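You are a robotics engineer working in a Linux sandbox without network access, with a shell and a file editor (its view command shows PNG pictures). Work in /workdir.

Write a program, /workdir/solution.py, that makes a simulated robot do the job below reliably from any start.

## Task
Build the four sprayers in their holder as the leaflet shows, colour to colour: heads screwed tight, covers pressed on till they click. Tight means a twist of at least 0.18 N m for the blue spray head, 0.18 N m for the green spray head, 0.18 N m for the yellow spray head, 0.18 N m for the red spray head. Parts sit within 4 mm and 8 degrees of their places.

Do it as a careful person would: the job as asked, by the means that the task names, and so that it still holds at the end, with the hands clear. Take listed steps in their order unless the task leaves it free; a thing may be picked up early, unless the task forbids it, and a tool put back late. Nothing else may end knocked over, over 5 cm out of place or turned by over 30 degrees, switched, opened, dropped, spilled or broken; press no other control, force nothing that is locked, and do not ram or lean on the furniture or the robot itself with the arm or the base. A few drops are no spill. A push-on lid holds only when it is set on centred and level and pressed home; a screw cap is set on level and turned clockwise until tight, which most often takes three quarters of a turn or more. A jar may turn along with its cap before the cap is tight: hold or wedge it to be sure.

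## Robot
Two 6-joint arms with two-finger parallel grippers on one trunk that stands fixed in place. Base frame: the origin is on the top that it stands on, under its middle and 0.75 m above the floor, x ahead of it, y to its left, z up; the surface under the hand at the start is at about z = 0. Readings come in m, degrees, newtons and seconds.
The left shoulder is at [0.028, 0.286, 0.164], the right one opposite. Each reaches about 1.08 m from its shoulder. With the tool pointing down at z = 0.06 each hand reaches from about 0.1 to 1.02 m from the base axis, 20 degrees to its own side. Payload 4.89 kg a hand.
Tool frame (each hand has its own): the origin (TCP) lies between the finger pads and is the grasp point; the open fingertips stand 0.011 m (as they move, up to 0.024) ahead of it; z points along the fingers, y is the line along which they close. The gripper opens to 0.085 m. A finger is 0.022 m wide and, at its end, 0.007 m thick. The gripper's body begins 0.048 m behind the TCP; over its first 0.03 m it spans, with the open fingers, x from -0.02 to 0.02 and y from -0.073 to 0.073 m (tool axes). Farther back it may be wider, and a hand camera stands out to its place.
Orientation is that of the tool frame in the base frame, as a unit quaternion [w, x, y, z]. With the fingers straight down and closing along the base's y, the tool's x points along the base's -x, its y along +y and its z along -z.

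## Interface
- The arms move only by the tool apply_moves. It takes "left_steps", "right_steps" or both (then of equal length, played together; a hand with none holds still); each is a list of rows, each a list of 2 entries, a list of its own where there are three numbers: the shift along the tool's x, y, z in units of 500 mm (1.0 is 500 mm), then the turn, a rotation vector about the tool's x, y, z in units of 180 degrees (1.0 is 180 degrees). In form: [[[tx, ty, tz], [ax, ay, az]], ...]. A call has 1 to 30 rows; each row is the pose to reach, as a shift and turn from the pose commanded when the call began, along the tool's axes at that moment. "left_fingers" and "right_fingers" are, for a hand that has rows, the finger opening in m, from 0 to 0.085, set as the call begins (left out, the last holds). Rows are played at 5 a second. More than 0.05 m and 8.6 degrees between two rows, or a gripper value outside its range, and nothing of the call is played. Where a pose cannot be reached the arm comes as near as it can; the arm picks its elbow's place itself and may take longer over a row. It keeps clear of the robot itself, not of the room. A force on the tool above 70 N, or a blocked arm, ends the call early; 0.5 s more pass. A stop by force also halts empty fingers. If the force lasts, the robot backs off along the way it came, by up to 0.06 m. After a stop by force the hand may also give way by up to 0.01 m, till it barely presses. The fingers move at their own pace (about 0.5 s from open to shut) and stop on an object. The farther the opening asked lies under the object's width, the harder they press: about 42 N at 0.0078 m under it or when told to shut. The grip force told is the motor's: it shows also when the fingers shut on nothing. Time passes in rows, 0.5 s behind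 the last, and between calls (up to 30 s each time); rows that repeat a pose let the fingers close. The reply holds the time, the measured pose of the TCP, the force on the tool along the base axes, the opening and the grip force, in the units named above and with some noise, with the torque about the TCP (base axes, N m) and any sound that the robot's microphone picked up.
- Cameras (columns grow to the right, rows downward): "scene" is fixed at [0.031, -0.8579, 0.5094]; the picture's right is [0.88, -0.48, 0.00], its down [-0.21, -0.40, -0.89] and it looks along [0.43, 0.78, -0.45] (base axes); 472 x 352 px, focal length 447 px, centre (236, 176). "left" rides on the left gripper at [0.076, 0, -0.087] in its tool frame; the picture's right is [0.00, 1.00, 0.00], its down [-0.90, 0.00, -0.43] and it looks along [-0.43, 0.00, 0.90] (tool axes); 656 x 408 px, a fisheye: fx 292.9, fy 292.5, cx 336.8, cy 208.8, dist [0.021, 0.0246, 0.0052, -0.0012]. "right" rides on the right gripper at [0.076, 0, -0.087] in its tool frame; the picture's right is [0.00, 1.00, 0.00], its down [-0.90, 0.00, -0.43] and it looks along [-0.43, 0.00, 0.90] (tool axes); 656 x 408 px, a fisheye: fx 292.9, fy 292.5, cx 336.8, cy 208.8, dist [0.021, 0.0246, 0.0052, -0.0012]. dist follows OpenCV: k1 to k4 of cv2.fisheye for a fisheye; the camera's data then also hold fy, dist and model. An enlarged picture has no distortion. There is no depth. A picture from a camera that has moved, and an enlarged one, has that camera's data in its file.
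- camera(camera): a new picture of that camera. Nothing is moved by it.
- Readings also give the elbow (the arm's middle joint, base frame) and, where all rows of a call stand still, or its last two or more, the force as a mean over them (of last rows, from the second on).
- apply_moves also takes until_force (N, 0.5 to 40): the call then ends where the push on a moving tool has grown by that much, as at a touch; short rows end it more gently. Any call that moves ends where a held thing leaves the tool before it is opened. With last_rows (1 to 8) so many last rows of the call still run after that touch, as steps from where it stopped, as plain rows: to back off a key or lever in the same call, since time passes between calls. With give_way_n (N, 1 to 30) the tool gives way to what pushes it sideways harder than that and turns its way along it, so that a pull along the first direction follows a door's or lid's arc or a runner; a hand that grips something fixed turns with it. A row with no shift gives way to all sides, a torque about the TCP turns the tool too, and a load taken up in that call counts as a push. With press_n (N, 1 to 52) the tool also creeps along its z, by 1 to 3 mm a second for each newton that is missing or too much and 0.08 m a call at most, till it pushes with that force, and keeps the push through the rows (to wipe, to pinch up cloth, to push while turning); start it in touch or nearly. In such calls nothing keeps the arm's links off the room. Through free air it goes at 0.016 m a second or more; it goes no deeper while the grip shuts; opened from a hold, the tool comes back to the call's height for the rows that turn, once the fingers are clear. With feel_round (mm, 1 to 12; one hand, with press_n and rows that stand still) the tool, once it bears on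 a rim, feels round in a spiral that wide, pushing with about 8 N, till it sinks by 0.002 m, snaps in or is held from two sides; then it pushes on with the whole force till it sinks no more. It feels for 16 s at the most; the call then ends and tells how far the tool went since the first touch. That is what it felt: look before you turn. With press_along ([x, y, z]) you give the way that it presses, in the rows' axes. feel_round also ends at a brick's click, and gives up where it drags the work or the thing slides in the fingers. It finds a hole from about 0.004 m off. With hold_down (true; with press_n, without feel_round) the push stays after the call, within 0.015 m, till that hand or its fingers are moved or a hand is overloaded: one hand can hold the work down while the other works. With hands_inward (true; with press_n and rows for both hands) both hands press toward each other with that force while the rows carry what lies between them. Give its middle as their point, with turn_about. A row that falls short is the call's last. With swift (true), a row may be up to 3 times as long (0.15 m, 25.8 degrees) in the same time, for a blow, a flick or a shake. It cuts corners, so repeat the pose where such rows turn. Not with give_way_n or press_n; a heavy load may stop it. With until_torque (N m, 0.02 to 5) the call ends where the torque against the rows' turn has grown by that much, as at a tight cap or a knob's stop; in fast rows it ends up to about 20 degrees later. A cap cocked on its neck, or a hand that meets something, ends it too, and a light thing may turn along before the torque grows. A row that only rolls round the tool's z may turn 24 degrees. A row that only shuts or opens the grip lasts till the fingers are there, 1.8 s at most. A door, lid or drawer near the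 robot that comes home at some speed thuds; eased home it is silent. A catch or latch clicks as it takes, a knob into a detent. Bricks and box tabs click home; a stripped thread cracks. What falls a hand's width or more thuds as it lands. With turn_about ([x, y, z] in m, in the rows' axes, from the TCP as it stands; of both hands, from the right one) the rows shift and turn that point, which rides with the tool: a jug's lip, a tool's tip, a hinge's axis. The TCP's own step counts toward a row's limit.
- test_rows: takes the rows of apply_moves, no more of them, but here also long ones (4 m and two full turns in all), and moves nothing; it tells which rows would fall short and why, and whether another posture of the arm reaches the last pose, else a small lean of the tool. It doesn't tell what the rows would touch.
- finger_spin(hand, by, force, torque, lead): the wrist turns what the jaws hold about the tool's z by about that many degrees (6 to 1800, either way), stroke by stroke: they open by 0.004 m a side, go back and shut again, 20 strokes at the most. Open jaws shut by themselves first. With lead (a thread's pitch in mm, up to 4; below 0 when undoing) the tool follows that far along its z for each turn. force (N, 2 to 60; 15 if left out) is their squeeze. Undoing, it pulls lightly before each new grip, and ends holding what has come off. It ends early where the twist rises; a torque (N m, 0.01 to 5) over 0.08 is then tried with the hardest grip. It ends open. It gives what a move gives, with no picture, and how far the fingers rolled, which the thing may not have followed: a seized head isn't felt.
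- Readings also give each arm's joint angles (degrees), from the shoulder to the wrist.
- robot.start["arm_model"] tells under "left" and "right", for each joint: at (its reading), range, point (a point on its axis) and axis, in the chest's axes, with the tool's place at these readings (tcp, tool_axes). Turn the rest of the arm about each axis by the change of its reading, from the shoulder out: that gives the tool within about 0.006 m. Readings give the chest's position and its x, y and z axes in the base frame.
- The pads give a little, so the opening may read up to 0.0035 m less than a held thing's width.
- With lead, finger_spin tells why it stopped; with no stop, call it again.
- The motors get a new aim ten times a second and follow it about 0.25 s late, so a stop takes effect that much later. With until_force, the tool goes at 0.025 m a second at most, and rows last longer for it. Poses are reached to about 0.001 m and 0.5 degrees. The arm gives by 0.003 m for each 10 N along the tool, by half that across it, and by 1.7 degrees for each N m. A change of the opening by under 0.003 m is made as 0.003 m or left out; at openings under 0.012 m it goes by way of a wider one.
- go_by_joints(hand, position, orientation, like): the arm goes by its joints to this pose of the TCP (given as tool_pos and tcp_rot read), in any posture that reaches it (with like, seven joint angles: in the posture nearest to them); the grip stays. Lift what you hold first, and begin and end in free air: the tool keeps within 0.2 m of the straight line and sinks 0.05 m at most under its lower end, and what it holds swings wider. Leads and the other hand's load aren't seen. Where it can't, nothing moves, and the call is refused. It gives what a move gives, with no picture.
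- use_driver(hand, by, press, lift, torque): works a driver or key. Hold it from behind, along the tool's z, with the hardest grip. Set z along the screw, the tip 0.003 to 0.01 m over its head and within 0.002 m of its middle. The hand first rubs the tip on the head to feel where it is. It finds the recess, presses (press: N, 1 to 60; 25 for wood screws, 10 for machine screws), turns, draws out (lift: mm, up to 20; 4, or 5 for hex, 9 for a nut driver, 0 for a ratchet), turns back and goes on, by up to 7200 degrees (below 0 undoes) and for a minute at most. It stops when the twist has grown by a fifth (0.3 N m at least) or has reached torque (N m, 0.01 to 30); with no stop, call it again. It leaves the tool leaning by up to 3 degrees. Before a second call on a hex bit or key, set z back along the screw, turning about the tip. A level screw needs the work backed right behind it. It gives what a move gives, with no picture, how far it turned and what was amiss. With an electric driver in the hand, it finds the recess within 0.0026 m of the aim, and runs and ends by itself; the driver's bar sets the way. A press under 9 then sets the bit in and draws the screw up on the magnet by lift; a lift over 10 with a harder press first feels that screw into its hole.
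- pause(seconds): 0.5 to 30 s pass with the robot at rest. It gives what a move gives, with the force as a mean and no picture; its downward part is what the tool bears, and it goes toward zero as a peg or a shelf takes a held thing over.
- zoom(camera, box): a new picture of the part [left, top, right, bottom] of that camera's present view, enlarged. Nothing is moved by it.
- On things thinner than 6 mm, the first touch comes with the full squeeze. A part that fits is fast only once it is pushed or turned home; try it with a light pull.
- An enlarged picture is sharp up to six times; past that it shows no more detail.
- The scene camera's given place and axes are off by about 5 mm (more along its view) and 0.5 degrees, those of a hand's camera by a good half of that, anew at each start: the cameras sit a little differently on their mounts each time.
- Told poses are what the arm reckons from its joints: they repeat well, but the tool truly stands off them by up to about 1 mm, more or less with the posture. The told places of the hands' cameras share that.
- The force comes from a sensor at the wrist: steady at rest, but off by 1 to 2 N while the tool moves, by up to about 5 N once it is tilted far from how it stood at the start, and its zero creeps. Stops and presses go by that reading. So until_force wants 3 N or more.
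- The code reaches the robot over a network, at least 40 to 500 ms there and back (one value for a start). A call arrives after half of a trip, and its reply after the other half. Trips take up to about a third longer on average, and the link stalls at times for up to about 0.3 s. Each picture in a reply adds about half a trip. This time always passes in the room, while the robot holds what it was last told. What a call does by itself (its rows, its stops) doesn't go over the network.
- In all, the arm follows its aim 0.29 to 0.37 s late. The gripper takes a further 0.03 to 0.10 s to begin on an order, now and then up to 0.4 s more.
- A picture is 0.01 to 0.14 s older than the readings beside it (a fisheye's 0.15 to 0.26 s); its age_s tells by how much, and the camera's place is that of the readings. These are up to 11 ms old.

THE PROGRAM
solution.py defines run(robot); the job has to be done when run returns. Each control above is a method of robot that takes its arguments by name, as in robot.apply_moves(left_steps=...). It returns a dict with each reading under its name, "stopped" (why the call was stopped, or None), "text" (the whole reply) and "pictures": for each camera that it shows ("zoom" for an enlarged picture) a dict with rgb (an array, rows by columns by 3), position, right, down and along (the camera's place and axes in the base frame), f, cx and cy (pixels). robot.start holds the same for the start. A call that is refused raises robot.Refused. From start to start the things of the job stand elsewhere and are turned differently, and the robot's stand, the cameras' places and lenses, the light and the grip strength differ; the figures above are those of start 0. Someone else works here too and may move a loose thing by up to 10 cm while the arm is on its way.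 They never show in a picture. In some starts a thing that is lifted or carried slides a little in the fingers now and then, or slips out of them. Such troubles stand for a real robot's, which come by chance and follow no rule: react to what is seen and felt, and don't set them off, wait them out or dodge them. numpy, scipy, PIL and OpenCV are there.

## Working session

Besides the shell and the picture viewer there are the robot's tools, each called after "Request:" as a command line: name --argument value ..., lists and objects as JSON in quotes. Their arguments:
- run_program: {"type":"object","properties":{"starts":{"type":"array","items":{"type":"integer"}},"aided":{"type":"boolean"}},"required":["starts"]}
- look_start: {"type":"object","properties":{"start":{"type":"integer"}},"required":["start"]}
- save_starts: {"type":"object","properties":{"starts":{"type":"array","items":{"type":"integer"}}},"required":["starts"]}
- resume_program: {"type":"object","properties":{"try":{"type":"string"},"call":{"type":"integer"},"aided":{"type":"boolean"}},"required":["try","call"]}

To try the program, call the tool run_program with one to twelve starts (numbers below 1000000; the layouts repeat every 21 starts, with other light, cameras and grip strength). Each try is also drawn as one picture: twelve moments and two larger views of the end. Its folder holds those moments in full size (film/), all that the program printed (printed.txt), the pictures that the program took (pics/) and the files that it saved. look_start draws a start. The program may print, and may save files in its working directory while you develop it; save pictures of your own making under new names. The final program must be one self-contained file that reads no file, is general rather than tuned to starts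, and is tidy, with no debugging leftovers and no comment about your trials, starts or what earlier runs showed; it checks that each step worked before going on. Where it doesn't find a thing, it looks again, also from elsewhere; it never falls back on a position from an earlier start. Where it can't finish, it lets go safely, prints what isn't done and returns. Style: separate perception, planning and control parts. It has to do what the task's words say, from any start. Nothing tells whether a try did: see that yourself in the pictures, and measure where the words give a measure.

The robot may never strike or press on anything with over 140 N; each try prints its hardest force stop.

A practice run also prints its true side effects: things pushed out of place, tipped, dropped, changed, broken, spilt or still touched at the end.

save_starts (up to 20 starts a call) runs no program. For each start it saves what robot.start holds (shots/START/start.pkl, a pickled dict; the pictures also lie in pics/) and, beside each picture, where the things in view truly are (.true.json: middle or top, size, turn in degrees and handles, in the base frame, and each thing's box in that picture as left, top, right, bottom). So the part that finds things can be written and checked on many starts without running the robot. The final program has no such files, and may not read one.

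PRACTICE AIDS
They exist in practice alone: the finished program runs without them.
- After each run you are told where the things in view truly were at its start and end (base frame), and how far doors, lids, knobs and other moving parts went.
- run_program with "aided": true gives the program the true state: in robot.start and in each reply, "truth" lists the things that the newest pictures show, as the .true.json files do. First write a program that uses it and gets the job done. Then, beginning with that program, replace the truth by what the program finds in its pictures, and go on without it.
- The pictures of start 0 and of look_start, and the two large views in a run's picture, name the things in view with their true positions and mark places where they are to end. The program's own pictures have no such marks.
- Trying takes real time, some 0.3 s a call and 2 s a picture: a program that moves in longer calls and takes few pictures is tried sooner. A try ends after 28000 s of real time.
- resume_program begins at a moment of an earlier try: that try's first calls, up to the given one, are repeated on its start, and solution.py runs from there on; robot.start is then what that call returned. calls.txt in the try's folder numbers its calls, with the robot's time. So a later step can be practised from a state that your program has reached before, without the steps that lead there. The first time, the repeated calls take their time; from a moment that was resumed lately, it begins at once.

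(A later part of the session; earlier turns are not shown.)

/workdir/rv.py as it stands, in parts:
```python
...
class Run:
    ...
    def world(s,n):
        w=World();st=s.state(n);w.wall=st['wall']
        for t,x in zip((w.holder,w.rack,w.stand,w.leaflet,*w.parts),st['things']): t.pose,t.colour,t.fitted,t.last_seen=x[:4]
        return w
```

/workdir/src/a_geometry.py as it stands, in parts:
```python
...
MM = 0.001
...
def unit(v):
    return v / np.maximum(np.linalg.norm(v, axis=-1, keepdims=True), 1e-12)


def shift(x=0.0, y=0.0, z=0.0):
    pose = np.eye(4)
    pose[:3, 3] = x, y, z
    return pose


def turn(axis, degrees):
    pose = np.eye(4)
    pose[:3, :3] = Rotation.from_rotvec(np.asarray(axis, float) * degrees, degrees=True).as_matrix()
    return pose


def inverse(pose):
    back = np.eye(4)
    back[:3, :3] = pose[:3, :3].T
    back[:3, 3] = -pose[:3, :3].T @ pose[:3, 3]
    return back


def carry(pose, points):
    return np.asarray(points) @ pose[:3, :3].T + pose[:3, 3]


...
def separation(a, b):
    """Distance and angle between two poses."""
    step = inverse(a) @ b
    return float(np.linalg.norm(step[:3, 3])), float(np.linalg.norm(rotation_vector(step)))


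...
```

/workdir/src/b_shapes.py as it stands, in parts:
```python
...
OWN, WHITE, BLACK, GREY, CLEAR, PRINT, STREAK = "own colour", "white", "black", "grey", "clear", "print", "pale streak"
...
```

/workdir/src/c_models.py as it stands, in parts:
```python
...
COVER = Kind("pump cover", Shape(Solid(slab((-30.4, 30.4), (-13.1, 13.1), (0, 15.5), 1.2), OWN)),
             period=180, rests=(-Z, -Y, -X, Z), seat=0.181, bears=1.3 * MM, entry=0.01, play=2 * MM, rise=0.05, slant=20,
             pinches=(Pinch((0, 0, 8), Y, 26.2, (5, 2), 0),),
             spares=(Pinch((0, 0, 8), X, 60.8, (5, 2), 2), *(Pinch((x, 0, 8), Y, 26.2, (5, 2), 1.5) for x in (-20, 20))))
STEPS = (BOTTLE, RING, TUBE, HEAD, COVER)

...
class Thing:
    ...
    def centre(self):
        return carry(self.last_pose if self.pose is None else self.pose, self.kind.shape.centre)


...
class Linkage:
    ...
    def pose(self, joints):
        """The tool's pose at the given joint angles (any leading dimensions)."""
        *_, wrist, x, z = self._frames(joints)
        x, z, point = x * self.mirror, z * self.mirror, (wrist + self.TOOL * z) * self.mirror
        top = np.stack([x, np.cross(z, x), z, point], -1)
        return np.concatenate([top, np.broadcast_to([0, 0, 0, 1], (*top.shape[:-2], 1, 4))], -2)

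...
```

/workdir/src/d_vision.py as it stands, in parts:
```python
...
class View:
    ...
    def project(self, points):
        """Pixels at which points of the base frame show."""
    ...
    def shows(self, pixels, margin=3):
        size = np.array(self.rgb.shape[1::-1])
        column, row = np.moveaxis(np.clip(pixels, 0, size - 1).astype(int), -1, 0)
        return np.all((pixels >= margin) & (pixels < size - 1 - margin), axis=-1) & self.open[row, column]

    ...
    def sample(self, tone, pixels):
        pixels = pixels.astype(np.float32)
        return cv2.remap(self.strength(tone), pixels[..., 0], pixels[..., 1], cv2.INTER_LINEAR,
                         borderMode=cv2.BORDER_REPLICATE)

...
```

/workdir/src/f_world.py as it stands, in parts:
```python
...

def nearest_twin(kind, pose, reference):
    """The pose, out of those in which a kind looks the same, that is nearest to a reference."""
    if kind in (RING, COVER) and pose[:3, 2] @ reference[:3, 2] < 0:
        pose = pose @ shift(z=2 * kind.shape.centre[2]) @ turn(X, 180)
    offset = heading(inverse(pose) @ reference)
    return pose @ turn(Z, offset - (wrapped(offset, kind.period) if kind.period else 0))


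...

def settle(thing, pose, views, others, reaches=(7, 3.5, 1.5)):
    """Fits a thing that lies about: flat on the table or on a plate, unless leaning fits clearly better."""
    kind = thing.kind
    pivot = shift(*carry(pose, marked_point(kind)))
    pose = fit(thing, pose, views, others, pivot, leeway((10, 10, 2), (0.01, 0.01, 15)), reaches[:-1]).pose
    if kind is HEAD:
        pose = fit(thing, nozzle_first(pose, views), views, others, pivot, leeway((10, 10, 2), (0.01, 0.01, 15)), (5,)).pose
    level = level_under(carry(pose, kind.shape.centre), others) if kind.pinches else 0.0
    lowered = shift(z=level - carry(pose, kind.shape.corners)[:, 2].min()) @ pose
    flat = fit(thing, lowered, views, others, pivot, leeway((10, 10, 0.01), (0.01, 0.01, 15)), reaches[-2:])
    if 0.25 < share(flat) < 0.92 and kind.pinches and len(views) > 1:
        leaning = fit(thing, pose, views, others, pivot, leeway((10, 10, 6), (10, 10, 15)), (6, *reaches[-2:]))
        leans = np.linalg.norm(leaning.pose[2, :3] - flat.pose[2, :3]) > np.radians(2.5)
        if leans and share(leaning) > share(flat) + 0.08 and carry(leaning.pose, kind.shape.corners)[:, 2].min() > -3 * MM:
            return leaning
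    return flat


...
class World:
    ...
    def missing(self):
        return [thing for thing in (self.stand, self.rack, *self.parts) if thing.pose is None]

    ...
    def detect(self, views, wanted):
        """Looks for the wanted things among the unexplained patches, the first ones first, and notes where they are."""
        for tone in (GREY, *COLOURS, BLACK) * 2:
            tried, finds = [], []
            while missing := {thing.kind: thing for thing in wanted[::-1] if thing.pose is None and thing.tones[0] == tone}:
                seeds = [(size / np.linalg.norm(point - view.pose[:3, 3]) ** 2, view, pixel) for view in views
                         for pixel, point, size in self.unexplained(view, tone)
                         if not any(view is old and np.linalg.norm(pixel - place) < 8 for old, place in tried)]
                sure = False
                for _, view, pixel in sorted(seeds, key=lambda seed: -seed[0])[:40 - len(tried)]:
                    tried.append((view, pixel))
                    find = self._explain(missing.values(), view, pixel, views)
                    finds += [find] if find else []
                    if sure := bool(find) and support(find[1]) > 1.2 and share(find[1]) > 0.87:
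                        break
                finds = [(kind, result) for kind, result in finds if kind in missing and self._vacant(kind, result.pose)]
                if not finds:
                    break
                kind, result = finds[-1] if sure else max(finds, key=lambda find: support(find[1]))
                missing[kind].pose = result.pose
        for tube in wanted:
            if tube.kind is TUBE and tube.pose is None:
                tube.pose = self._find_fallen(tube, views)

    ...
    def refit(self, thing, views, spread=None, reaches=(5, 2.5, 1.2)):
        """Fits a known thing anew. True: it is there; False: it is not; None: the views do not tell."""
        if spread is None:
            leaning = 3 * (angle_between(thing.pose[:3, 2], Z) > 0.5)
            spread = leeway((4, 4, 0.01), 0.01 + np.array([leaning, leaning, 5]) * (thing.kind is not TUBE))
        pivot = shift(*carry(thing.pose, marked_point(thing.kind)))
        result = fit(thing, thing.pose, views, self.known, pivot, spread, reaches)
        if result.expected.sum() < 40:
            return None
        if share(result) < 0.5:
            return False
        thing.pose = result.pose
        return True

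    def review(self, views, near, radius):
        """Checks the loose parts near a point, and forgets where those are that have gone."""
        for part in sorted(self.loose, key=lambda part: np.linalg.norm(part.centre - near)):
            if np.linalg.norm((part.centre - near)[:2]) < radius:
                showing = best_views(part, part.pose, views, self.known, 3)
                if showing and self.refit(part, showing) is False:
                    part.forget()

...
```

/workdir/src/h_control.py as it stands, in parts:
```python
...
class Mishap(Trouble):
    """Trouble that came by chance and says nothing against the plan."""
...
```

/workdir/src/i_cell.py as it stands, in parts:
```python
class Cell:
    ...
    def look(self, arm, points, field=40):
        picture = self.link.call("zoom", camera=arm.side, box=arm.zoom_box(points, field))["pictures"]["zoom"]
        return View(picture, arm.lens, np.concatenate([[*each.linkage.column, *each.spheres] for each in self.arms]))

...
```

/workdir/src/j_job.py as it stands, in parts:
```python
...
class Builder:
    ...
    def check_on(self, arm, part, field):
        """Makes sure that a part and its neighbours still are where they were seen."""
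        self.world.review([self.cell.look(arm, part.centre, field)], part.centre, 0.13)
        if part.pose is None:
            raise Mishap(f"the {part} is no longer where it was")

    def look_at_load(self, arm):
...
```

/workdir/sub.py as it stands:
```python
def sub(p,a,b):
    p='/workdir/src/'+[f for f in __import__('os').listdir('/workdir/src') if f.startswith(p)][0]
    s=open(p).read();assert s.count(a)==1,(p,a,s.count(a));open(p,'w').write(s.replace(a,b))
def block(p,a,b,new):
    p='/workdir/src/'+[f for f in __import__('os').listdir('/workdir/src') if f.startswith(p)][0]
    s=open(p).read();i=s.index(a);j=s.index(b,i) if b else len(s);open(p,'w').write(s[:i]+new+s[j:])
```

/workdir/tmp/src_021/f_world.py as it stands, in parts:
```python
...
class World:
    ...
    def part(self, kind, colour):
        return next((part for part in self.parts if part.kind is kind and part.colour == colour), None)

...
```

```bash
cd /workdir; cat > t2.py <<'E'
from sub import *
sub('c_','''STEPS = (''','''HOLLOW = np.array([19.6, 7.9]) * MM   # half the length and width of the opening in a cover's underside
STEPS = (''')
sub('f_','''def nearest_twin(kind, pose, reference):''','''def overturned(kind, pose):
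    return pose @ shift(z=2 * kind.shape.centre[2]) @ turn(X, 180)


def nearest_twin(kind, pose, reference):''')
sub('f_','''        pose = pose @ shift(z=2 * kind.shape.centre[2]) @ turn(X, 180)
    offset''','''        pose = overturned(kind, pose)
    offset''')
sub('f_','''def settle(thing''','''def hollow_right(pose, views):
    """A cover's outline is the same either way up; this is the pose that has its dark hollow on the right face."""
    poses, hollowness = (pose, overturned(COVER, pose)), np.zeros(2)
    outward = np.repeat([X, -X, Y, -Y], [5, 5, 9, 9], axis=0)
    along = np.cross(Z, outward) * np.concatenate([np.linspace(-0.75, 0.75, count) for count in (5, 5, 9, 9)])[:, None]
    crossings = ((outward + along) * [*HOLLOW, 0])[:, None] + outward[:, None] * np.arange(-3, 4)[:, None] * MM
    for view, k in itertools.product(views, (0, 1)):
        facing, pixels = -unit(carry(inverse(poses[k]), view.pose[:3, 3]))[2], view.project(carry(poses[k], crossings))
        darkness = view.sample(BLACK, pixels)[view.shows(pixels).all(1)]
        if facing > 0.3 and len(darkness) >= 10:
            hollowness[k] += facing * min(np.median(darkness[:, :3].max(1) - darkness[:, 4:].min(1)) - 0.2, 0.2)
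    return poses[hollowness.argmax()]


def settle(thing''')
sub('f_','''                missing[kind].pose = result.pose
''','''                missing[kind].pose = hollow_right(result.pose, views) if kind is COVER else result.pose
''')
sub('f_','''        thing.pose = result.pose
        return True
''','''        thing.pose = hollow_right(result.pose, views) if thing.kind is COVER and not thing.fitted else result.pose
        return True
''')
sub('j_','''        self.world.review([self.cell.look(arm, part.centre, field)], part.centre, 0.13)
        if part.pose is None:
            raise Mishap(f"the {part} is no longer where it was")
''','''        before = part.pose
        self.world.review([self.cell.look(arm, part.centre, field)], part.centre, 0.13)
        if part.pose is None or separation(part.pose, before)[1] > 90:
            raise Mishap(f"the {part} does not lie as it was seen")
''')
E
python t2.py; cat src/g2_transfer.py
```

```text
Grip = namedtuple("Grip", "tool width cost short")   # tool: the TCP's pose in the part's axes
Pick = namedtuple("Pick", "cost opening")
Transfer = namedtuple("Transfer", "cost linkage part grip opening goal release")

LEAST_GAP = 1.2 * MM
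EASY = 6     # a transfer that costs less is not worth going round


@lru_cache(maxsize=None)
def grips(kind, fitting):
    """All the ways in which the hand fits round a part. Leaning fingers may take a flat part with their lower corners."""
    found = []
    for pinch in kind.pinches + (() if fitting else kind.spares):
        width, along = pinch.width * MM, X if pinch.axis[2] else -Z
        square = shift(*np.multiply(pinch.point, MM))
        square[:3, :3] = np.c_[np.cross(pinch.axis, along), pinch.axis, along]
        spins, tilts = range(0, 360, 180 if kind.period else 15), range(-pinch.tilt, pinch.tilt + 1, 10)
        for spin, tilt, (rank, depth) in itertools.product(spins, tilts, enumerate(pinch.depths)):
            tool = square @ turn(Z, spin) @ turn(Y, tilt) @ shift(z=depth * MM - fingertip(width))
            lean = -tool[2, 0] * tool[2, 2]
            aside = np.sign(lean) * np.interp(abs(lean), (0.32, 0.49), (4, 8.5)) * MM
            grip = Grip(tool, width, pinch.cost + 0.7 * rank + abs(tilt) / 18 * fitting, pinch.short * MM * fitting)
            found.append(grip)
            if kind in (RING, COVER) and abs(lean) > 0.3 and depth >= 0:
                found.append(grip._replace(tool=tool @ shift(aside), cost=grip.cost + 1))
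    part = Obstacles(boxes_of(kind.shape, np.eye(4)))
    return [grip for grip in found if part.gap(carry_spheres(grip.tool, hand_with(grip.width + 3 * MM))[None])[0] > -0.3 * MM]


def tightness(gap):
    return np.inf if gap < LEAST_GAP else 4 * max(1 - gap / 0.01, 0) ** 1.5


def run_of(pose, way):
    return np.array([shift(*way * share) @ pose for share in (0, 0.1, 0.25, 0.45, 0.7, 1)])


def way_out(part, pose):
    """The way from a grip at a pose up to where the fingertips are clear of the part."""
    across = pose[:3, 1]
    up = unit(Z - across * across[2])
    spheres = carry_spheres(pose, hand_with(0.0))
    depth = (carry(part.pose, part.kind.shape.corners) @ up).max() - (spheres[:, :3] @ up - spheres[:, 3]).min()
    return up * (depth + 0.012)


def clearing_height(world, part):
    """How high a part's underside has to be lifted to be well clear of what it stands in or lies among."""
    tops = [carry(thing.pose, solid.hull.corners)[:, 2].max() for thing in world.known if thing is not part
            for solid, box in zip(thing.kind.shape.solids, boxes_of(thing.kind.shape, thing.pose))
            if thing.kind is not LEAFLET and Obstacles([box]).gap(carry_spheres(part.pose, skin(part.kind))[None])[0] < 0.01]
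    return max([0.015, part.corners[:, 2].min(), *tops]) + TRAVEL_GAP


def widest_opening(space, pose, way, width):
    """The best opening with which the empty hand comes to a grip or leaves it."""
    choices = [Pick(np.inf, 0.085)]
    for cost, room_ in ((0, 0.02), (0.7, 0.013), (2, 0.007)):
        opening = min(width + room_, 0.085)
        if cost < min(choices).cost:
            choices.append(Pick(cost + tightness(space.along(run_of(pose, way), hand_with(opening), -FAR)), opening))
    return min(choices)


def pick_cost(space, part, grip):
    """What it costs to take a part with a grip, and with which opening."""
    pose, hand = part.pose @ grip.tool, hand_with(grip.width)
    if underside(pose, hand) < LEAST_GAP:
        return Pick(np.inf, 0.085)
    coming = widest_opening(space, pose, way_out(part, pose), grip.width)
    if np.isinf(coming.cost):
        return coming
    leaving = 0.3 * tightness(space.along(run_of(pose, LIFT * Z), hand, -FAR))
    return Pick(coming.cost + leaving + space.crowding(pose), coming.opening)


def place_cost(space, pose, width, rise):
    """What it costs to set a part down with the tool at a pose, and how wide the fingers then open."""
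    hand = hand_with(width)
    if underside(pose, hand) < LEAST_GAP:
        return Pick(np.inf, 0.085)
    coming = 0.3 * tightness(space.along(run_of(pose, rise * Z), hand, -FAR))
    if np.isinf(coming):
        return Pick(np.inf, 0.085)
    leaving = widest_opening(space, pose, LIFT * Z, width)
    return Pick(coming + leaving.cost + space.crowding(pose), leaving.opening)


def winding_room(linkage, joints):
    """How far the wrist can still roll clockwise, as seen from above."""
    return linkage.HIGH[5] - 4 - joints[..., 5] * linkage.mirror[1]


def plan_transfer(world, linkages, part, goals, fitting, without=(), useful=lambda goal: True, limit=np.inf):
    """The cheapest way to bring a part to one of some goals that is useful, with one grip, or None."""
    kind, goals, best = part.kind, np.array(goals), None
    worthwhile = lru_cache(maxsize=None)(lambda index: useful(goals[index]))
    usable = [grip for grip in grips(kind, fitting)
              if slant_of(part.pose @ grip.tool) < 62 and abs((part.pose @ grip.tool)[2, 1]) < 0.6]
    if not usable or not len(goals):
        return None
    tools, shorts = np.array([grip.tool for grip in usable]), np.array([shift(z=grip.short) for grip in usable])
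    for linkage in linkages:
        space = Workspace(world, linkages, linkage, (part, *without))
        starts, ends = part.pose @ tools, shorts[:, None] @ goals @ tools[:, None]
        first, last = linkage.solve(starts)[:, None], linkage.solve(ends)
        costs = (np.array([grip.cost for grip in usable]) + space.effort(starts, np.inf))[:, None] + space.effort(ends)
        costs += np.abs(first[..., 5] - last[..., 5]) / 250
        costs[slant_of(ends) > (kind.slant if fitting else 60) + 2] = np.nan
        if fitting and kind is HEAD:
            costs += np.where(winding_room(linkage, last) < 60, 4, 0)
        picks, places = {}, {}
        for k, goal in zip(*np.unravel_index(np.argsort(costs, None), costs.shape)):
            if not costs[k, goal] < limit:
                break
            if k not in picks:
                picks[k] = pick_cost(space, part, usable[k])
            if costs[k, goal] + picks[k].cost >= limit:
                continue
            passage = np.ptp(kind.shape.corners[:, 1]) if usable[k].short else usable[k].width
            key = (ends[k, goal].round(3) + 0.0).tobytes(), passage
            if key not in places:
                places[key] = place_cost(space, ends[k, goal], passage, kind.rise - usable[k].short if fitting else LIFT)
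            total = costs[k, goal] + picks[k].cost + places[key].cost
            if total < limit and worthwhile(goal):
                limit, best = total, Transfer(total, linkage, part, usable[k], picks[k].opening, goals[goal], places[key].opening)
    return best


def probes(kind, tool, rings):
    """Offsets from a seat at which to try a part, likeliest first: it is less sure along the fingers' flats than across."""
    grid = [(i + j / 2, j * np.sqrt(0.75)) for i, j in itertools.product(range(-2 * rings, 2 * rings + 1), repeat=2)]
    grid = sorted(grid, key=lambda point: np.hypot(point[0], 1.4 * point[1]))[:3 * rings * (rings + 1) + 1]
    across = unit(tool[:3, 1] * [1, 1, 0])
    return kind.play * np.array(grid) @ [np.cross(across, Z), across]


def way_in(kind, seat, offset, end):
    """A part's poses on its way down to a height over its seat, close together where it may touch."""
    heights = [kind.entry + 0.01]
    while heights[-1] > end:
        near = min(abs(heights[-1] - level) for level in (kind.entry, kind.bears)) < 6 * MM
        heights.append(heights[-1] - (1.5 if near else 4.5) * MM)
    # A tube that hangs askew is guided by the neck once its tip is in, so the hand comes back to the middle.
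    shares = np.minimum(np.divide(heights, kind.entry - 0.02), 1) if kind is TUBE else np.ones(len(heights))
    return [shift(*offset * share + height * Z) @ seat for height, share in zip(heights, shares)]


def plan_release(world, linkages, linkage, part, grip):
    """The way to lay a part that is in the hand on a free spot, or None."""
    space = Workspace(world, linkages, linkage, (part,))
    for goals in layouts(part.kind, free_spots(world, part)):
        ends = np.array(goals).reshape(-1, 4, 4) @ grip.tool
        costs = space.effort(ends)
        for k in np.argsort(costs)[:np.isfinite(costs).sum()]:
            place = place_cost(space, ends[k], grip.width, LIFT)
            if place.cost < 3:
                return Transfer(place.cost, linkage, part, grip, place.opening, goals[k], place.opening)
    return None


def twins(kind, pose):
    """The poses in which a kind looks as it does at the given one."""
    return [pose @ turn(Z, angle) for angle in np.arange(0, 360, kind.period or 15)]


def free_spots(world, part, count=8):
    """Places on the table, best first, that leave room round a part for the hand."""
    grid = np.stack(np.meshgrid(np.arange(0.14, 0.62, 0.02), np.arange(-0.5, 0.5, 0.02)), -1).reshape(-1, 2)
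    reach = part.kind.shape.radius if part.kind is not BOTTLE else 0.04
    columns = balls(np.c_[grid, 0.01 + 0 * grid[:, 0]], np.c_[grid, 0.13 + 0 * grid[:, 0]], 4, reach + 0.015)
    gaps = Obstacles(scenery(world, (part,))).gap(columns)
    scores = np.where(gaps > 0, gaps - 0.06 * np.linalg.norm(grid - [0.3, 0], axis=1), -np.inf)
    spots = []
    while len(spots) < count and np.isfinite(scores.max()):
        spots.append(grid[scores.argmax()])
        scores[np.linalg.norm(grid - spots[-1], axis=1) < 0.1] = -np.inf
    return spots


def layouts(kind, spots):
    """For each way in which a kind can be laid down, the handiest first, its poses on some spots."""
    return [[shift(*spot) @ resting(kind.shape, down, yaw) for spot in spots for yaw in range(0, 360, 30)]
            for down in kind.rests[kind is TUBE:]]


def plan_detour(world, linkages, part, seats, limit=np.inf, without=()):
    """The way to lay a part on a free spot from which it can be fitted for less than a limit, or be turned further; or None."""
    rests = layouts(part.kind, free_spots(world, part))

    def leads_on(rank, pose):
        trial, gone = Thing(part.kind, part.colour, pose), (part, *without)
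        return (plan_transfer(world, linkages, trial, seats, True, gone, limit=limit) or np.isinf(limit)
                and any(plan_transfer(world, linkages, trial, goals, False, gone, limit=2 * EASY) for goals in rests[:rank]))

    return next(filter(None, (plan_transfer(world, linkages, part, goals, False, without, partial(leads_on, rank))
                              for rank, goals in enumerate(rests))), None)


def plan_clearing(world, linkages, part, seats):
    """The way to move aside a loose neighbour that keeps the hand from a part, or None."""
    def distance(other):
        return np.linalg.norm(other.centre - part.centre)

    near = sorted((other for other in world.loose if other is not part and distance(other) < 0.16), key=distance)
    for gone in [[other] for other in near] + [near] * (len(near) > 1):
        if plan_transfer(world, linkages, part, seats, True, gone) or plan_detour(world, linkages, part, seats, without=gone):
            for other in gone:
                spots = [spot for spot in free_spots(world, other, 12) if np.linalg.norm(spot - part.centre[:2]) > 0.18]
                for goals in layouts(other.kind, spots):
                    if transfer := plan_transfer(world, linkages, other, goals, False):
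                        return transfer
    return None


def plan_next(world, linkages, tasks):
    """The best next transfer for some tasks (part, colour, seats) and, if it fits a part, the colour; or None."""
    cost, best = np.inf, None
    for part, colour, seats in tasks:
        if transfer := plan_transfer(world, linkages, part, seats, True, limit=cost):
            cost, best = transfer.cost, (transfer, colour)
            if cost < EASY + 4 * (part.pose[2, 2] < 0.5):
                return best
    tasks = {part: seats for part, _, seats in tasks}.items()
    for task in tasks:
        transfer = plan_detour(world, linkages, *task, cost - 3)
        if transfer and transfer.cost < cost - 3:
            return transfer, None
    return best or next(((transfer, None) for task in tasks if (transfer := plan_clearing(world, linkages, *task))), None)


def plan_vantage(world, linkages, point, eyes):
    """An arm and a tool pose that give a good view of a point against the table, away from some earlier camera places."""
    poses = np.array([pointing_down(*point[:2], 0.34, yaw) @ shift(back, side) for yaw in range(0, 360, 30)
                      for back in (-0.1, 0.03, 0.14) for side in (-0.15, 0, 0.15)])
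    cameras = poses[:, :3] @ [0.076, 0, -0.087, 1]
    sights = balls(cameras, point + (point - cameras) * point[2] / (cameras - point)[:, 2:], 14, 0.03)
    costs = np.abs(np.linalg.norm((cameras - point)[:, :2], axis=1) - 0.12) * 10
    for eye in eyes:
        costs[np.linalg.norm(cameras - eye, axis=1) < 0.14] += 10
    best = np.inf, None, None
    for linkage in linkages:
        joints = linkage.solve(poses)
        valid = np.isfinite(joints[:, 0])
        if valid.any():
            joints, space = joints[valid], Workspace(world, linkages, linkage)
            gaps = [sphere_gap(sights[valid], spheres) for spheres in (*linkage.spheres(joints)[:2], linkage.column, space.other.column)]
            total = (costs[valid] + linkage.strain(joints) + np.abs(joints[:, 5]) / 300 + np.linalg.norm(point - linkage.column[-1, :3])
                     - 100 * np.minimum(np.min(gaps, axis=0), 0))
            total[space.gaps(joints, hand_with(0.085)) < TRAVEL_GAP] = np.inf
            if total.min() < best[0]:
                best = total.min(), linkage, poses[valid][total.argmin()]
    return best[1:]
```

```bash
cd /workdir && wc -l src/*.py && ls runs | tail -5 && ls exp && cat exp/drop.py && cat exp/debug.py
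```

```text
   106 src/a_geometry.py
   131 src/b_shapes.py
   249 src/c_models.py
   231 src/d_vision.py
   110 src/e_fit.py
   415 src/f_world.py
   277 src/g1_planning.py
   255 src/g2_transfer.py
   163 src/h_control.py
   157 src/i_cell.py
   338 src/j_job.py
  2432 total
045_start58
045_start59
045_start60
046_start59
047_start59
debug.py
drop.py
e1.py
e10.py
e2.py
e3.py
e4.py
e40.py
e41.py
e42.py
e43.py
e5.py
e6.py
e7.py
e8.py
e9.py
held.py
lib0.py
lib1.py
survey.py
v.py
x1.py
x2.py
x3.py
x4.py
xlib.py
y1.py
y2.py
y3.py
y4.py
y5.py
ylib.py
z1.py
# ---- drops parts on purpose (development only)
MAXCALLS=1400;MAXCPU=900
_D={'rows':None,'done':set(),'rng':None,'watch':None}
PDROP={BOTTLE:0.25,RING:0.6,TUBE:0.55,HEAD:0.7,COVER:0.7}
_pk0=Builder.pick
def _pk1(self,arm,T):
    _pk0(self,arm,T)
    if _D['rng'] is None: _D['rng']=np.random.default_rng(int(arm.link.readings['time_s']*1000))
    if id(T.part) not in _D['done']:
        _D['done'].add(id(T.part))
        if _D['rng'].random()<PDROP[T.part.kind]: _D['rows']=_D['rng'].random()
Builder.pick=_pk1
_mv0=Arm.move
def _mv1(self,poses,fingers=None):
    if self.load is None or _D['rows'] is None: return _mv0(self,poses,fingers)
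    k=max(1,int(_D['rows']*(len(poses)-2)));_D['rows']=None;part=self.load
    _mv0(self,poses[:k]);self.load=None;z=part.corners[:,2].min();w=self.opening
    self.play(poses[k:k+3] or [self.aim],min(w+0.008,0.085));self.play([self.aim]*2,0.0)
    _log('-- DROP',part,'from',_f(part.centre,d=0),'height %.0f'%(z*1000),self.link.sounds[-30:],'w %.0f'%(self.opening*1000))
    part.forget();raise Mishap(f"the {part} was dropped")
Arm.move=_mv1
_s0=Cell.search
def _s1(self,part):
    _s0(self,part);t=_S['seen']
    if globals().get('FLIP',True) and part.kind is COVER and part.pose is not None and t and (t['tilt']>135)!=(part.pose[2,2]<-0.7) and abs(part.pose[2,2])>0.7:
        part.pose=part.pose@shift(z=2*COVER.shape.centre[2])@turn(X,180);_log('-- flipped by truth')
Cell.search=_s1
# ---- development hooks (not part of the program)
import pickle as _pk, time as _tm, traceback as _tb
_LOG=open('log.txt','w');_S={'n':0,'cell':None,'truth':{},'views':[]}
def _log(*a): print(*a,file=_LOG,flush=True)
def _f(v,k=1000,d=1): return '['+' '.join('%.*f'%(d,x*k) for x in np.ravel(v))+']'
_call=Link.call
class _Cut(BaseException): pass
def _c(self,control,**kw):
    if _S['n']>globals().get('MAXCALLS',1100) or _tm.process_time()>globals().get('MAXCPU',600): raise _Cut()
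    r=_call(self,control,**kw);_S['n']+=1;_S['fresh']=r.get('truth',[])
    if control!='zoom':
        s='left' if 'left_steps' in kw else 'right' if 'right_steps' in kw else _S.get('side','left');_S['side']=s;R=self.readings
        q=Rotation.from_quat(np.roll(R[s+'_tcp_rot'],-1)).as_matrix()
        _log('  #%d t%.0f'%(_S['n'],R['time_s']),s[0],len(kw.get(s+'_steps',[])),' '.join('%s=%.3g'%(k.split('_')[-1],v) for k,v in kw.items() if 'steps' not in k),_f(R[s+'_tool_pos']),'yaw %.1f'%np.degrees(np.arctan2(-q[0,1],q[1,1])),'F',_f(R[s+'_force'],1),'Tz %.2f'%R[s+'_ft_torque'][2],'w %.1f %.0f'%(R[s+'_gripper_width']*1000,R[s+'_grasp_force']),'q %.0f'%R[s+'_joint angles'][6],(r['stopped'] or '').split(';')[0].replace('stopped in ','').replace('the force on the tool changed by as much as was asked','touch')[:120],r.get('heard',''),' '.join('NOTE '+l[:200] for l in r['text'].split('\n') if not l.startswith(('left','right','chest','time_s','stopped','heard','truth','head pan','stops so far'))))
    else: _log('  #%d zoom'%_S['n'],kw['camera'])
    return r
Link.call=_c
_mv=Arm.move
def _m(self,poses,fingers=None):
    _mv(self,poses,fingers);d,a=separation(self.pose,poses[-1])
    if d>0.0018 or a>1: _log('     off by',_f(self.pose[:3,3]-poses[-1][:3,3]),'%.1f deg'%a)
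Arm.move=_m
def _true(thing,pose):
    c=carry(pose,thing.kind.shape.centre)
    x=[t for t in _S.get('fresh',[]) if t['name'].split()[-1]==thing.kind.name.split()[-1] and (thing.kind is TUBE or t['name'].startswith(thing.colour))]
    if not x: return ''
    t=min(x,key=lambda t:np.linalg.norm(c-t['centre']))
    return 'ERR %s yaw %.1f tilt %.1f/%d'%(_f(c-t['centre']),wrapped(heading(pose)-t['yaw'],thing.kind.period) if thing.kind.period else 0,angle_between(pose[:3,2],Z),t['tilt'])
_fit=fit;_S['quiet']=0
def fit(thing,pose,views,others,pivot,spread,reaches):
    r=_fit(thing,pose,views,others,pivot,spread,reaches)
    if not _S['quiet']:
        m=shift(*marked_point(thing.kind));d=inverse(pivot)@r.pose@inverse(pose)@pivot
        _log('     fit',thing,'%d/%d'%(r.agreed.sum(),r.expected.sum()),'moved',_f(d[:3,3]),_f(rotation_vector(d),1),_true(thing,r.pose))
        _S['fits'].append((_S['n'],thing.kind.name,thing.colour,pose,r.pose,pivot,spread,reaches,[(o.kind.name,o.colour,o.pose) for o in others if o is not thing and o.pose is not None]))
    return r
_S['fits']=[]
_det=World.detect
def _d(self,views,wanted):
    _S['quiet']+=1;wanted=list(wanted);_det(self,views,wanted);_S['quiet']-=1
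    _log('   detect',len(views),'views:',', '.join('%s %s'%(t,'MISSING' if t.pose is None else _f(t.centre,d=0)+' t%.0f'%angle_between(t.pose[:3,2],Z)) for t in wanted))
World.detect=_d
_srch=Cell.search
def _s(self,part):
    _S['watch']=part;_S['seen']=None;n=_S['n']
    try: _srch(self,part)
    finally:
        _S['watch']=None;t=_S['seen']
        _log('-- searched',part,'calls',_S['n']-n,'NOT FOUND' if part.pose is None else 'at %s tilt %.0f'%(_f(part.centre,d=0),angle_between(part.pose[:3,2],Z)),'FITTED'*part.fitted,'| true',t and '%s tilt %d'%(_f(t['centre'],d=0),t['tilt']))
Cell.search=_s
_look=Cell.look
def _l(self,arm,points,field=40):
    v=_look(self,arm,points,field);p=_S.get('watch')
    for t in _S['fresh'] if p else ():
        if t['name'].split()[-1]==p.kind.name.split()[-1] and (t['tilt']>15 if p.kind is TUBE else t['name'].startswith(p.colour)): _S['seen']=t
    _S['views'].append((_S['n'],arm.side,v.told,v.focal,v.middle,np.concatenate([[*a.linkage.column,*a.spheres] for a in self.arms]).astype(np.float32),cv2.imencode('.png',v.rgb[:,:,::-1])[1] if _KEEP else None,arm.pose))
    return v
_KEEP=False
Cell.look=_l
def _state(b):
    w=b.world;return dict(n=_S['n'],scene=w.fixtures[-1].pose[:3,3],wall=w.wall,things=[(t.pose,t.colour,t.fitted,t.last_pose) for t in (w.holder,w.rack,w.stand,w.leaflet,*w.parts)],lens=[(a.lens.correction,a.lens.table) for a in b.cell.arms])
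_S['states']=[]
def _dump(): _pk.dump({k:_S[k] for k in('states','fits','views')},open('debug.pkl','wb'))
_adv=Builder.advance
def _a(self,kind):
    _S['states'].append(_state(self));_log('== advance',kind.name,self.pending(kind),'after call',_S['n'],'cpu %.0f'%_tm.process_time())
    try: return _adv(self,kind)
    except Trouble as t: _log('!! TROUBLE',t);raise
Builder.advance=_a
_pick=Builder.pick
def _p(self,arm,T):
    _log('-- pick',T.part,_f(T.part.centre,d=0),T.linkage.side,'cost %.1f slant %.0f w %.0f open %.0f release %.0f'%(T.cost,slant_of(T.part.pose@T.grip.tool),T.grip.width*1000,T.opening*1000,T.release*1000),'to',_f(T.goal[:3,3]))
    return _pick(self,arm,T)
Builder.pick=_p
_screw=Builder.screw
def _sc(self,arm,start,opening):
    p=_screw(self,arm,start,opening);_log('-- screwed',arm.load,'heading %.1f'%heading(p),'Tz %.2f'%arm.reading('ft_torque')[2]);return p
Builder.screw=_sc
_low=Builder.lower
def _lo(self,arm,seat,rings):
    n=_S['n'];part=arm.load;ok=_low(self,arm,seat,rings)
    _log('-- lowered',part,ok,'calls',_S['n']-n,'at',_f(part.pose[:3,3]-seat[:3,3]),'seat',_f(seat[:3,3]-self.world.seat(part.kind,min(COLOURS,key=lambda c:np.linalg.norm((self.world.seat(RING,c)-seat)[:2,3])))[:3,3]));return ok
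Builder.lower=_lo
_fih=fit_in_hand
def fit_in_hand(part,tool,view):
    p0=part.pose;p=_fih(part,tool,view);pv=tool@shift(z=0.018)
    if p is not None: d=inverse(pv)@p@inverse(p0)@pv;_log('     inhand',part,_f(d[:3,3]),_f(rotation_vector(d),1),'close %.2f'%closeness(part,p,view))
    return p
_gu=Builder.give_up
def _g(self,colours,reason): _log('!! GIVE UP',colours,reason);_gu(self,colours,reason)
Builder.give_up=_g
_run=run
def run(robot):
    if 'STATE' in globals():
        st=_pk.loads(STATE);_S['n']=st['n']
        robot.start['pictures']['scene']={'position':st['scene']}
        def sv(self):
            w=self.world;w.wall=st['wall'];self.unseen=[]
            for t,x in zip((w.holder,w.rack,w.stand,w.leaflet,*w.parts),st['things']): t.pose,t.colour,t.fitted,t.last_pose=x
            for a,x in zip(self.arms,st['lens']): a.lens.correction,a.lens.table=x
        Cell.survey=sv
    try: _run(robot)
    except _Cut: _log('!! CUT');print('CUT')
    except Exception: _log(_tb.format_exc());print(_tb.format_exc()[-700:])
    finally: _dump();print('calls',_S['n'],'cpu %.0f'%_tm.process_time())
```

```bash
cd /workdir && cat src/g2_transfer.py
```

```text
Grip = namedtuple("Grip", "tool width cost short")   # tool: the TCP's pose in the part's axes
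Pick = namedtuple("Pick", "cost opening")
Transfer = namedtuple("Transfer", "cost linkage part grip opening goal release")

LEAST_GAP = 1.2 * MM
EASY = 6     # a transfer that costs less is not worth going round


@lru_cache(maxsize=None)
def grips(kind, fitting):
    """All the ways in which the hand fits round a part. Leaning fingers may take a flat part with their lower corners."""
    found = []
    for pinch in kind.pinches + (() if fitting else kind.spares):
        width, along = pinch.width * MM, X if pinch.axis[2] else -Z
        square = shift(*np.multiply(pinch.point, MM))
        square[:3, :3] = np.c_[np.cross(pinch.axis, along), pinch.axis, along]
        spins, tilts = range(0, 360, 180 if kind.period else 15), range(-pinch.tilt, pinch.tilt + 1, 10)
        for spin, tilt, (rank, depth) in itertools.product(spins, tilts, enumerate(pinch.depths)):
            tool = square @ turn(Z, spin) @ turn(Y, tilt) @ shift(z=depth * MM - fingertip(width))
            lean = -tool[2, 0] * tool[2, 2]
            aside = np.sign(lean) * np.interp(abs(lean), (0.32, 0.49), (4, 8.5)) * MM
            grip = Grip(tool, width, pinch.cost + 0.7 * rank + abs(tilt) / 18 * fitting, pinch.short * MM * fitting)
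            found.append(grip)
            if kind in (RING, COVER) and abs(lean) > 0.3 and depth >= 0:
                found.append(grip._replace(tool=tool @ shift(aside), cost=grip.cost + 1))
    part = Obstacles(boxes_of(kind.shape, np.eye(4)))
    return [grip for grip in found if part.gap(carry_spheres(grip.tool, hand_with(grip.width + 3 * MM))[None])[0] > -0.3 * MM]


def tightness(gap):
    return np.inf if gap < LEAST_GAP else 4 * max(1 - gap / 0.01, 0) ** 1.5


def run_of(pose, way):
    return np.array([shift(*way * share) @ pose for share in (0, 0.1, 0.25, 0.45, 0.7, 1)])


def way_out(part, pose):
    """The way from a grip at a pose up to where the fingertips are clear of the part."""
    across = pose[:3, 1]
    up = unit(Z - across * across[2])
    spheres = carry_spheres(pose, hand_with(0.0))
    depth = (carry(part.pose, part.kind.shape.corners) @ up).max() - (spheres[:, :3] @ up - spheres[:, 3]).min()
    return up * (depth + 0.012)


def clearing_height(world, part):
    """How high a part's underside has to be lifted to be well clear of what it stands in or lies among."""
    tops = [carry(thing.pose, solid.hull.corners)[:, 2].max() for thing in world.known if thing is not part
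            for solid, box in zip(thing.kind.shape.solids, boxes_of(thing.kind.shape, thing.pose))
            if thing.kind is not LEAFLET and Obstacles([box]).gap(carry_spheres(part.pose, skin(part.kind))[None])[0] < 0.01]
    return max([0.015, part.corners[:, 2].min(), *tops]) + TRAVEL_GAP


def widest_opening(space, pose, way, width):
    """The best opening with which the empty hand comes to a grip or leaves it."""
    choices = [Pick(np.inf, 0.085)]
    for cost, room_ in ((0, 0.02), (0.7, 0.013), (2, 0.007)):
        opening = min(width + room_, 0.085)
        if cost < min(choices).cost:
            choices.append(Pick(cost + tightness(space.along(run_of(pose, way), hand_with(opening), -FAR)), opening))
    return min(choices)


def pick_cost(space, part, grip):
    """What it costs to take a part with a grip, and with which opening."""
    pose, hand = part.pose @ grip.tool, hand_with(grip.width)
    if underside(pose, hand) < LEAST_GAP:
        return Pick(np.inf, 0.085)
    coming = widest_opening(space, pose, way_out(part, pose), grip.width)
    if np.isinf(coming.cost):
        return coming
    leaving = 0.3 * tightness(space.along(run_of(pose, LIFT * Z), hand, -FAR))
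    return Pick(coming.cost + leaving + space.crowding(pose), coming.opening)


def place_cost(space, pose, width, rise):
    """What it costs to set a part down with the tool at a pose, and how wide the fingers then open."""
    hand = hand_with(width)
    if underside(pose, hand) < LEAST_GAP:
        return Pick(np.inf, 0.085)
    coming = 0.3 * tightness(space.along(run_of(pose, rise * Z), hand, -FAR))
    if np.isinf(coming):
        return Pick(np.inf, 0.085)
    leaving = widest_opening(space, pose, LIFT * Z, width)
    return Pick(coming + leaving.cost + space.crowding(pose), leaving.opening)


def winding_room(linkage, joints):
    """How far the wrist can still roll clockwise, as seen from above."""
    return linkage.HIGH[5] - 4 - joints[..., 5] * linkage.mirror[1]


def plan_transfer(world, linkages, part, goals, fitting, without=(), useful=lambda goal: True, limit=np.inf):
    """The cheapest way to bring a part to one of some goals that is useful, with one grip, or None."""
    kind, goals, best = part.kind, np.array(goals), None
    worthwhile = lru_cache(maxsize=None)(lambda index: useful(goals[index]))
    usable = [grip for grip in grips(kind, fitting)
              if slant_of(part.pose @ grip.tool) < 62 and abs((part.pose @ grip.tool)[2, 1]) < 0.6]
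    if not usable or not len(goals):
        return None
    tools, shorts = np.array([grip.tool for grip in usable]), np.array([shift(z=grip.short) for grip in usable])
    for linkage in linkages:
        space = Workspace(world, linkages, linkage, (part, *without))
        starts, ends = part.pose @ tools, shorts[:, None] @ goals @ tools[:, None]
        first, last = linkage.solve(starts)[:, None], linkage.solve(ends)
        costs = (np.array([grip.cost for grip in usable]) + space.effort(starts, np.inf))[:, None] + space.effort(ends)
        costs += np.abs(first[..., 5] - last[..., 5]) / 250
        costs[slant_of(ends) > (kind.slant if fitting else 60) + 2] = np.nan
        if fitting and kind is HEAD:
            costs += np.where(winding_room(linkage, last) < 60, 4, 0)
        picks, places = {}, {}
        for k, goal in zip(*np.unravel_index(np.argsort(costs, None), costs.shape)):
            if not costs[k, goal] < limit:
                break
            if k not in picks:
                picks[k] = pick_cost(space, part, usable[k])
            if costs[k, goal] + picks[k].cost >= limit:
                continue
            passage = np.ptp(kind.shape.corners[:, 1]) if usable[k].short else usable[k].width
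            key = (ends[k, goal].round(3) + 0.0).tobytes(), passage
            if key not in places:
                places[key] = place_cost(space, ends[k, goal], passage, kind.rise - usable[k].short if fitting else LIFT)
            total = costs[k, goal] + picks[k].cost + places[key].cost
            if total < limit and worthwhile(goal):
                limit, best = total, Transfer(total, linkage, part, usable[k], picks[k].opening, goals[goal], places[key].opening)
    return best


def probes(kind, tool, rings):
    """Offsets from a seat at which to try a part, likeliest first: it is less sure along the fingers' flats than across."""
    grid = [(i + j / 2, j * np.sqrt(0.75)) for i, j in itertools.product(range(-2 * rings, 2 * rings + 1), repeat=2)]
    grid = sorted(grid, key=lambda point: np.hypot(point[0], 1.4 * point[1]))[:3 * rings * (rings + 1) + 1]
    across = unit(tool[:3, 1] * [1, 1, 0])
    return kind.play * np.array(grid) @ [np.cross(across, Z), across]


def way_in(kind, seat, offset, end):
    """A part's poses on its way down to a height over its seat, close together where it may touch."""
    heights = [kind.entry + 0.01]
    while heights[-1] > end:
        near = min(abs(heights[-1] - level) for level in (kind.entry, kind.bears)) < 6 * MM
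        heights.append(heights[-1] - (1.5 if near else 4.5) * MM)
    # A tube that hangs askew is guided by the neck once its tip is in, so the hand comes back to the middle.
    shares = np.minimum(np.divide(heights, kind.entry - 0.02), 1) if kind is TUBE else np.ones(len(heights))
    return [shift(*offset * share + height * Z) @ seat for height, share in zip(heights, shares)]


def plan_release(world, linkages, linkage, part, grip):
    """The way to lay a part that is in the hand on a free spot, or None."""
    space = Workspace(world, linkages, linkage, (part,))
    for goals in layouts(part.kind, free_spots(world, part)):
        ends = np.array(goals).reshape(-1, 4, 4) @ grip.tool
        costs = space.effort(ends)
        for k in np.argsort(costs)[:np.isfinite(costs).sum()]:
            place = place_cost(space, ends[k], grip.width, LIFT)
            if place.cost < 3:
                return Transfer(place.cost, linkage, part, grip, place.opening, goals[k], place.opening)
    return None


def twins(kind, pose):
    """The poses in which a kind looks as it does at the given one."""
    return [pose @ turn(Z, angle) for angle in np.arange(0, 360, kind.period or 15)]


def free_spots(world, part, count=8):
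    """Places on the table, best first, that leave room round a part for the hand."""
    grid = np.stack(np.meshgrid(np.arange(0.14, 0.62, 0.02), np.arange(-0.5, 0.5, 0.02)), -1).reshape(-1, 2)
    reach = part.kind.shape.radius if part.kind is not BOTTLE else 0.04
    columns = balls(np.c_[grid, 0.01 + 0 * grid[:, 0]], np.c_[grid, 0.13 + 0 * grid[:, 0]], 4, reach + 0.015)
    gaps = Obstacles(scenery(world, (part,))).gap(columns)
    scores = np.where(gaps > 0, gaps - 0.06 * np.linalg.norm(grid - [0.3, 0], axis=1), -np.inf)
    spots = []
    while len(spots) < count and np.isfinite(scores.max()):
        spots.append(grid[scores.argmax()])
        scores[np.linalg.norm(grid - spots[-1], axis=1) < 0.1] = -np.inf
    return spots


def layouts(kind, spots):
    """For each way in which a kind can be laid down, the handiest first, its poses on some spots."""
    return [[shift(*spot) @ resting(kind.shape, down, yaw) for spot in spots for yaw in range(0, 360, 30)]
            for down in kind.rests[kind is TUBE:]]


def plan_detour(world, linkages, part, seats, limit=np.inf, without=()):
    """The way to lay a part on a free spot from which it can be fitted for less than a limit, or be turned further; or None."""
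    rests = layouts(part.kind, free_spots(world, part))

    def leads_on(rank, pose):
        trial, gone = Thing(part.kind, part.colour, pose), (part, *without)
        return (plan_transfer(world, linkages, trial, seats, True, gone, limit=limit) or np.isinf(limit)
                and any(plan_transfer(world, linkages, trial, goals, False, gone, limit=2 * EASY) for goals in rests[:rank]))

    return next(filter(None, (plan_transfer(world, linkages, part, goals, False, without, partial(leads_on, rank))
                              for rank, goals in enumerate(rests))), None)


def plan_clearing(world, linkages, part, seats):
    """The way to move aside a loose neighbour that keeps the hand from a part, or None."""
    def distance(other):
        return np.linalg.norm(other.centre - part.centre)

    near = sorted((other for other in world.loose if other is not part and distance(other) < 0.16), key=distance)
    for gone in [[other] for other in near] + [near] * (len(near) > 1):
        if plan_transfer(world, linkages, part, seats, True, gone) or plan_detour(world, linkages, part, seats, without=gone):
            for other in gone:
                spots = [spot for spot in free_spots(world, other, 12) if np.linalg.norm(spot - part.centre[:2]) > 0.18]
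                for goals in layouts(other.kind, spots):
                    if transfer := plan_transfer(world, linkages, other, goals, False):
                        return transfer
    return None


def plan_next(world, linkages, tasks):
    """The best next transfer for some tasks (part, colour, seats) and, if it fits a part, the colour; or None."""
    cost, best = np.inf, None
    for part, colour, seats in tasks:
        if transfer := plan_transfer(world, linkages, part, seats, True, limit=cost):
            cost, best = transfer.cost, (transfer, colour)
            if cost < EASY + 4 * (part.pose[2, 2] < 0.5):
                return best
    tasks = {part: seats for part, _, seats in tasks}.items()
    for task in tasks:
        transfer = plan_detour(world, linkages, *task, cost - 3)
        if transfer and transfer.cost < cost - 3:
            return transfer, None
    return best or next(((transfer, None) for task in tasks if (transfer := plan_clearing(world, linkages, *task))), None)


def plan_vantage(world, linkages, point, eyes):
    """An arm and a tool pose that give a good view of a point against the table, away from some earlier camera places."""
    poses = np.array([pointing_down(*point[:2], 0.34, yaw) @ shift(back, side) for yaw in range(0, 360, 30)
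                      for back in (-0.1, 0.03, 0.14) for side in (-0.15, 0, 0.15)])
    cameras = poses[:, :3] @ [0.076, 0, -0.087, 1]
    sights = balls(cameras, point + (point - cameras) * point[2] / (cameras - point)[:, 2:], 14, 0.03)
    costs = np.abs(np.linalg.norm((cameras - point)[:, :2], axis=1) - 0.12) * 10
    for eye in eyes:
        costs[np.linalg.norm(cameras - eye, axis=1) < 0.14] += 10
    best = np.inf, None, None
    for linkage in linkages:
        joints = linkage.solve(poses)
        valid = np.isfinite(joints[:, 0])
        if valid.any():
            joints, space = joints[valid], Workspace(world, linkages, linkage)
            gaps = [sphere_gap(sights[valid], spheres) for spheres in (*linkage.spheres(joints)[:2], linkage.column, space.other.column)]
            total = (costs[valid] + linkage.strain(joints) + np.abs(joints[:, 5]) / 300 + np.linalg.norm(point - linkage.column[-1, :3])
                     - 100 * np.minimum(np.min(gaps, axis=0), 0))
            total[space.gaps(joints, hand_with(0.085)) < TRAVEL_GAP] = np.inf
            if total.min() < best[0]:
                best = total.min(), linkage, poses[valid][total.argmin()]
    return best[1:]
```

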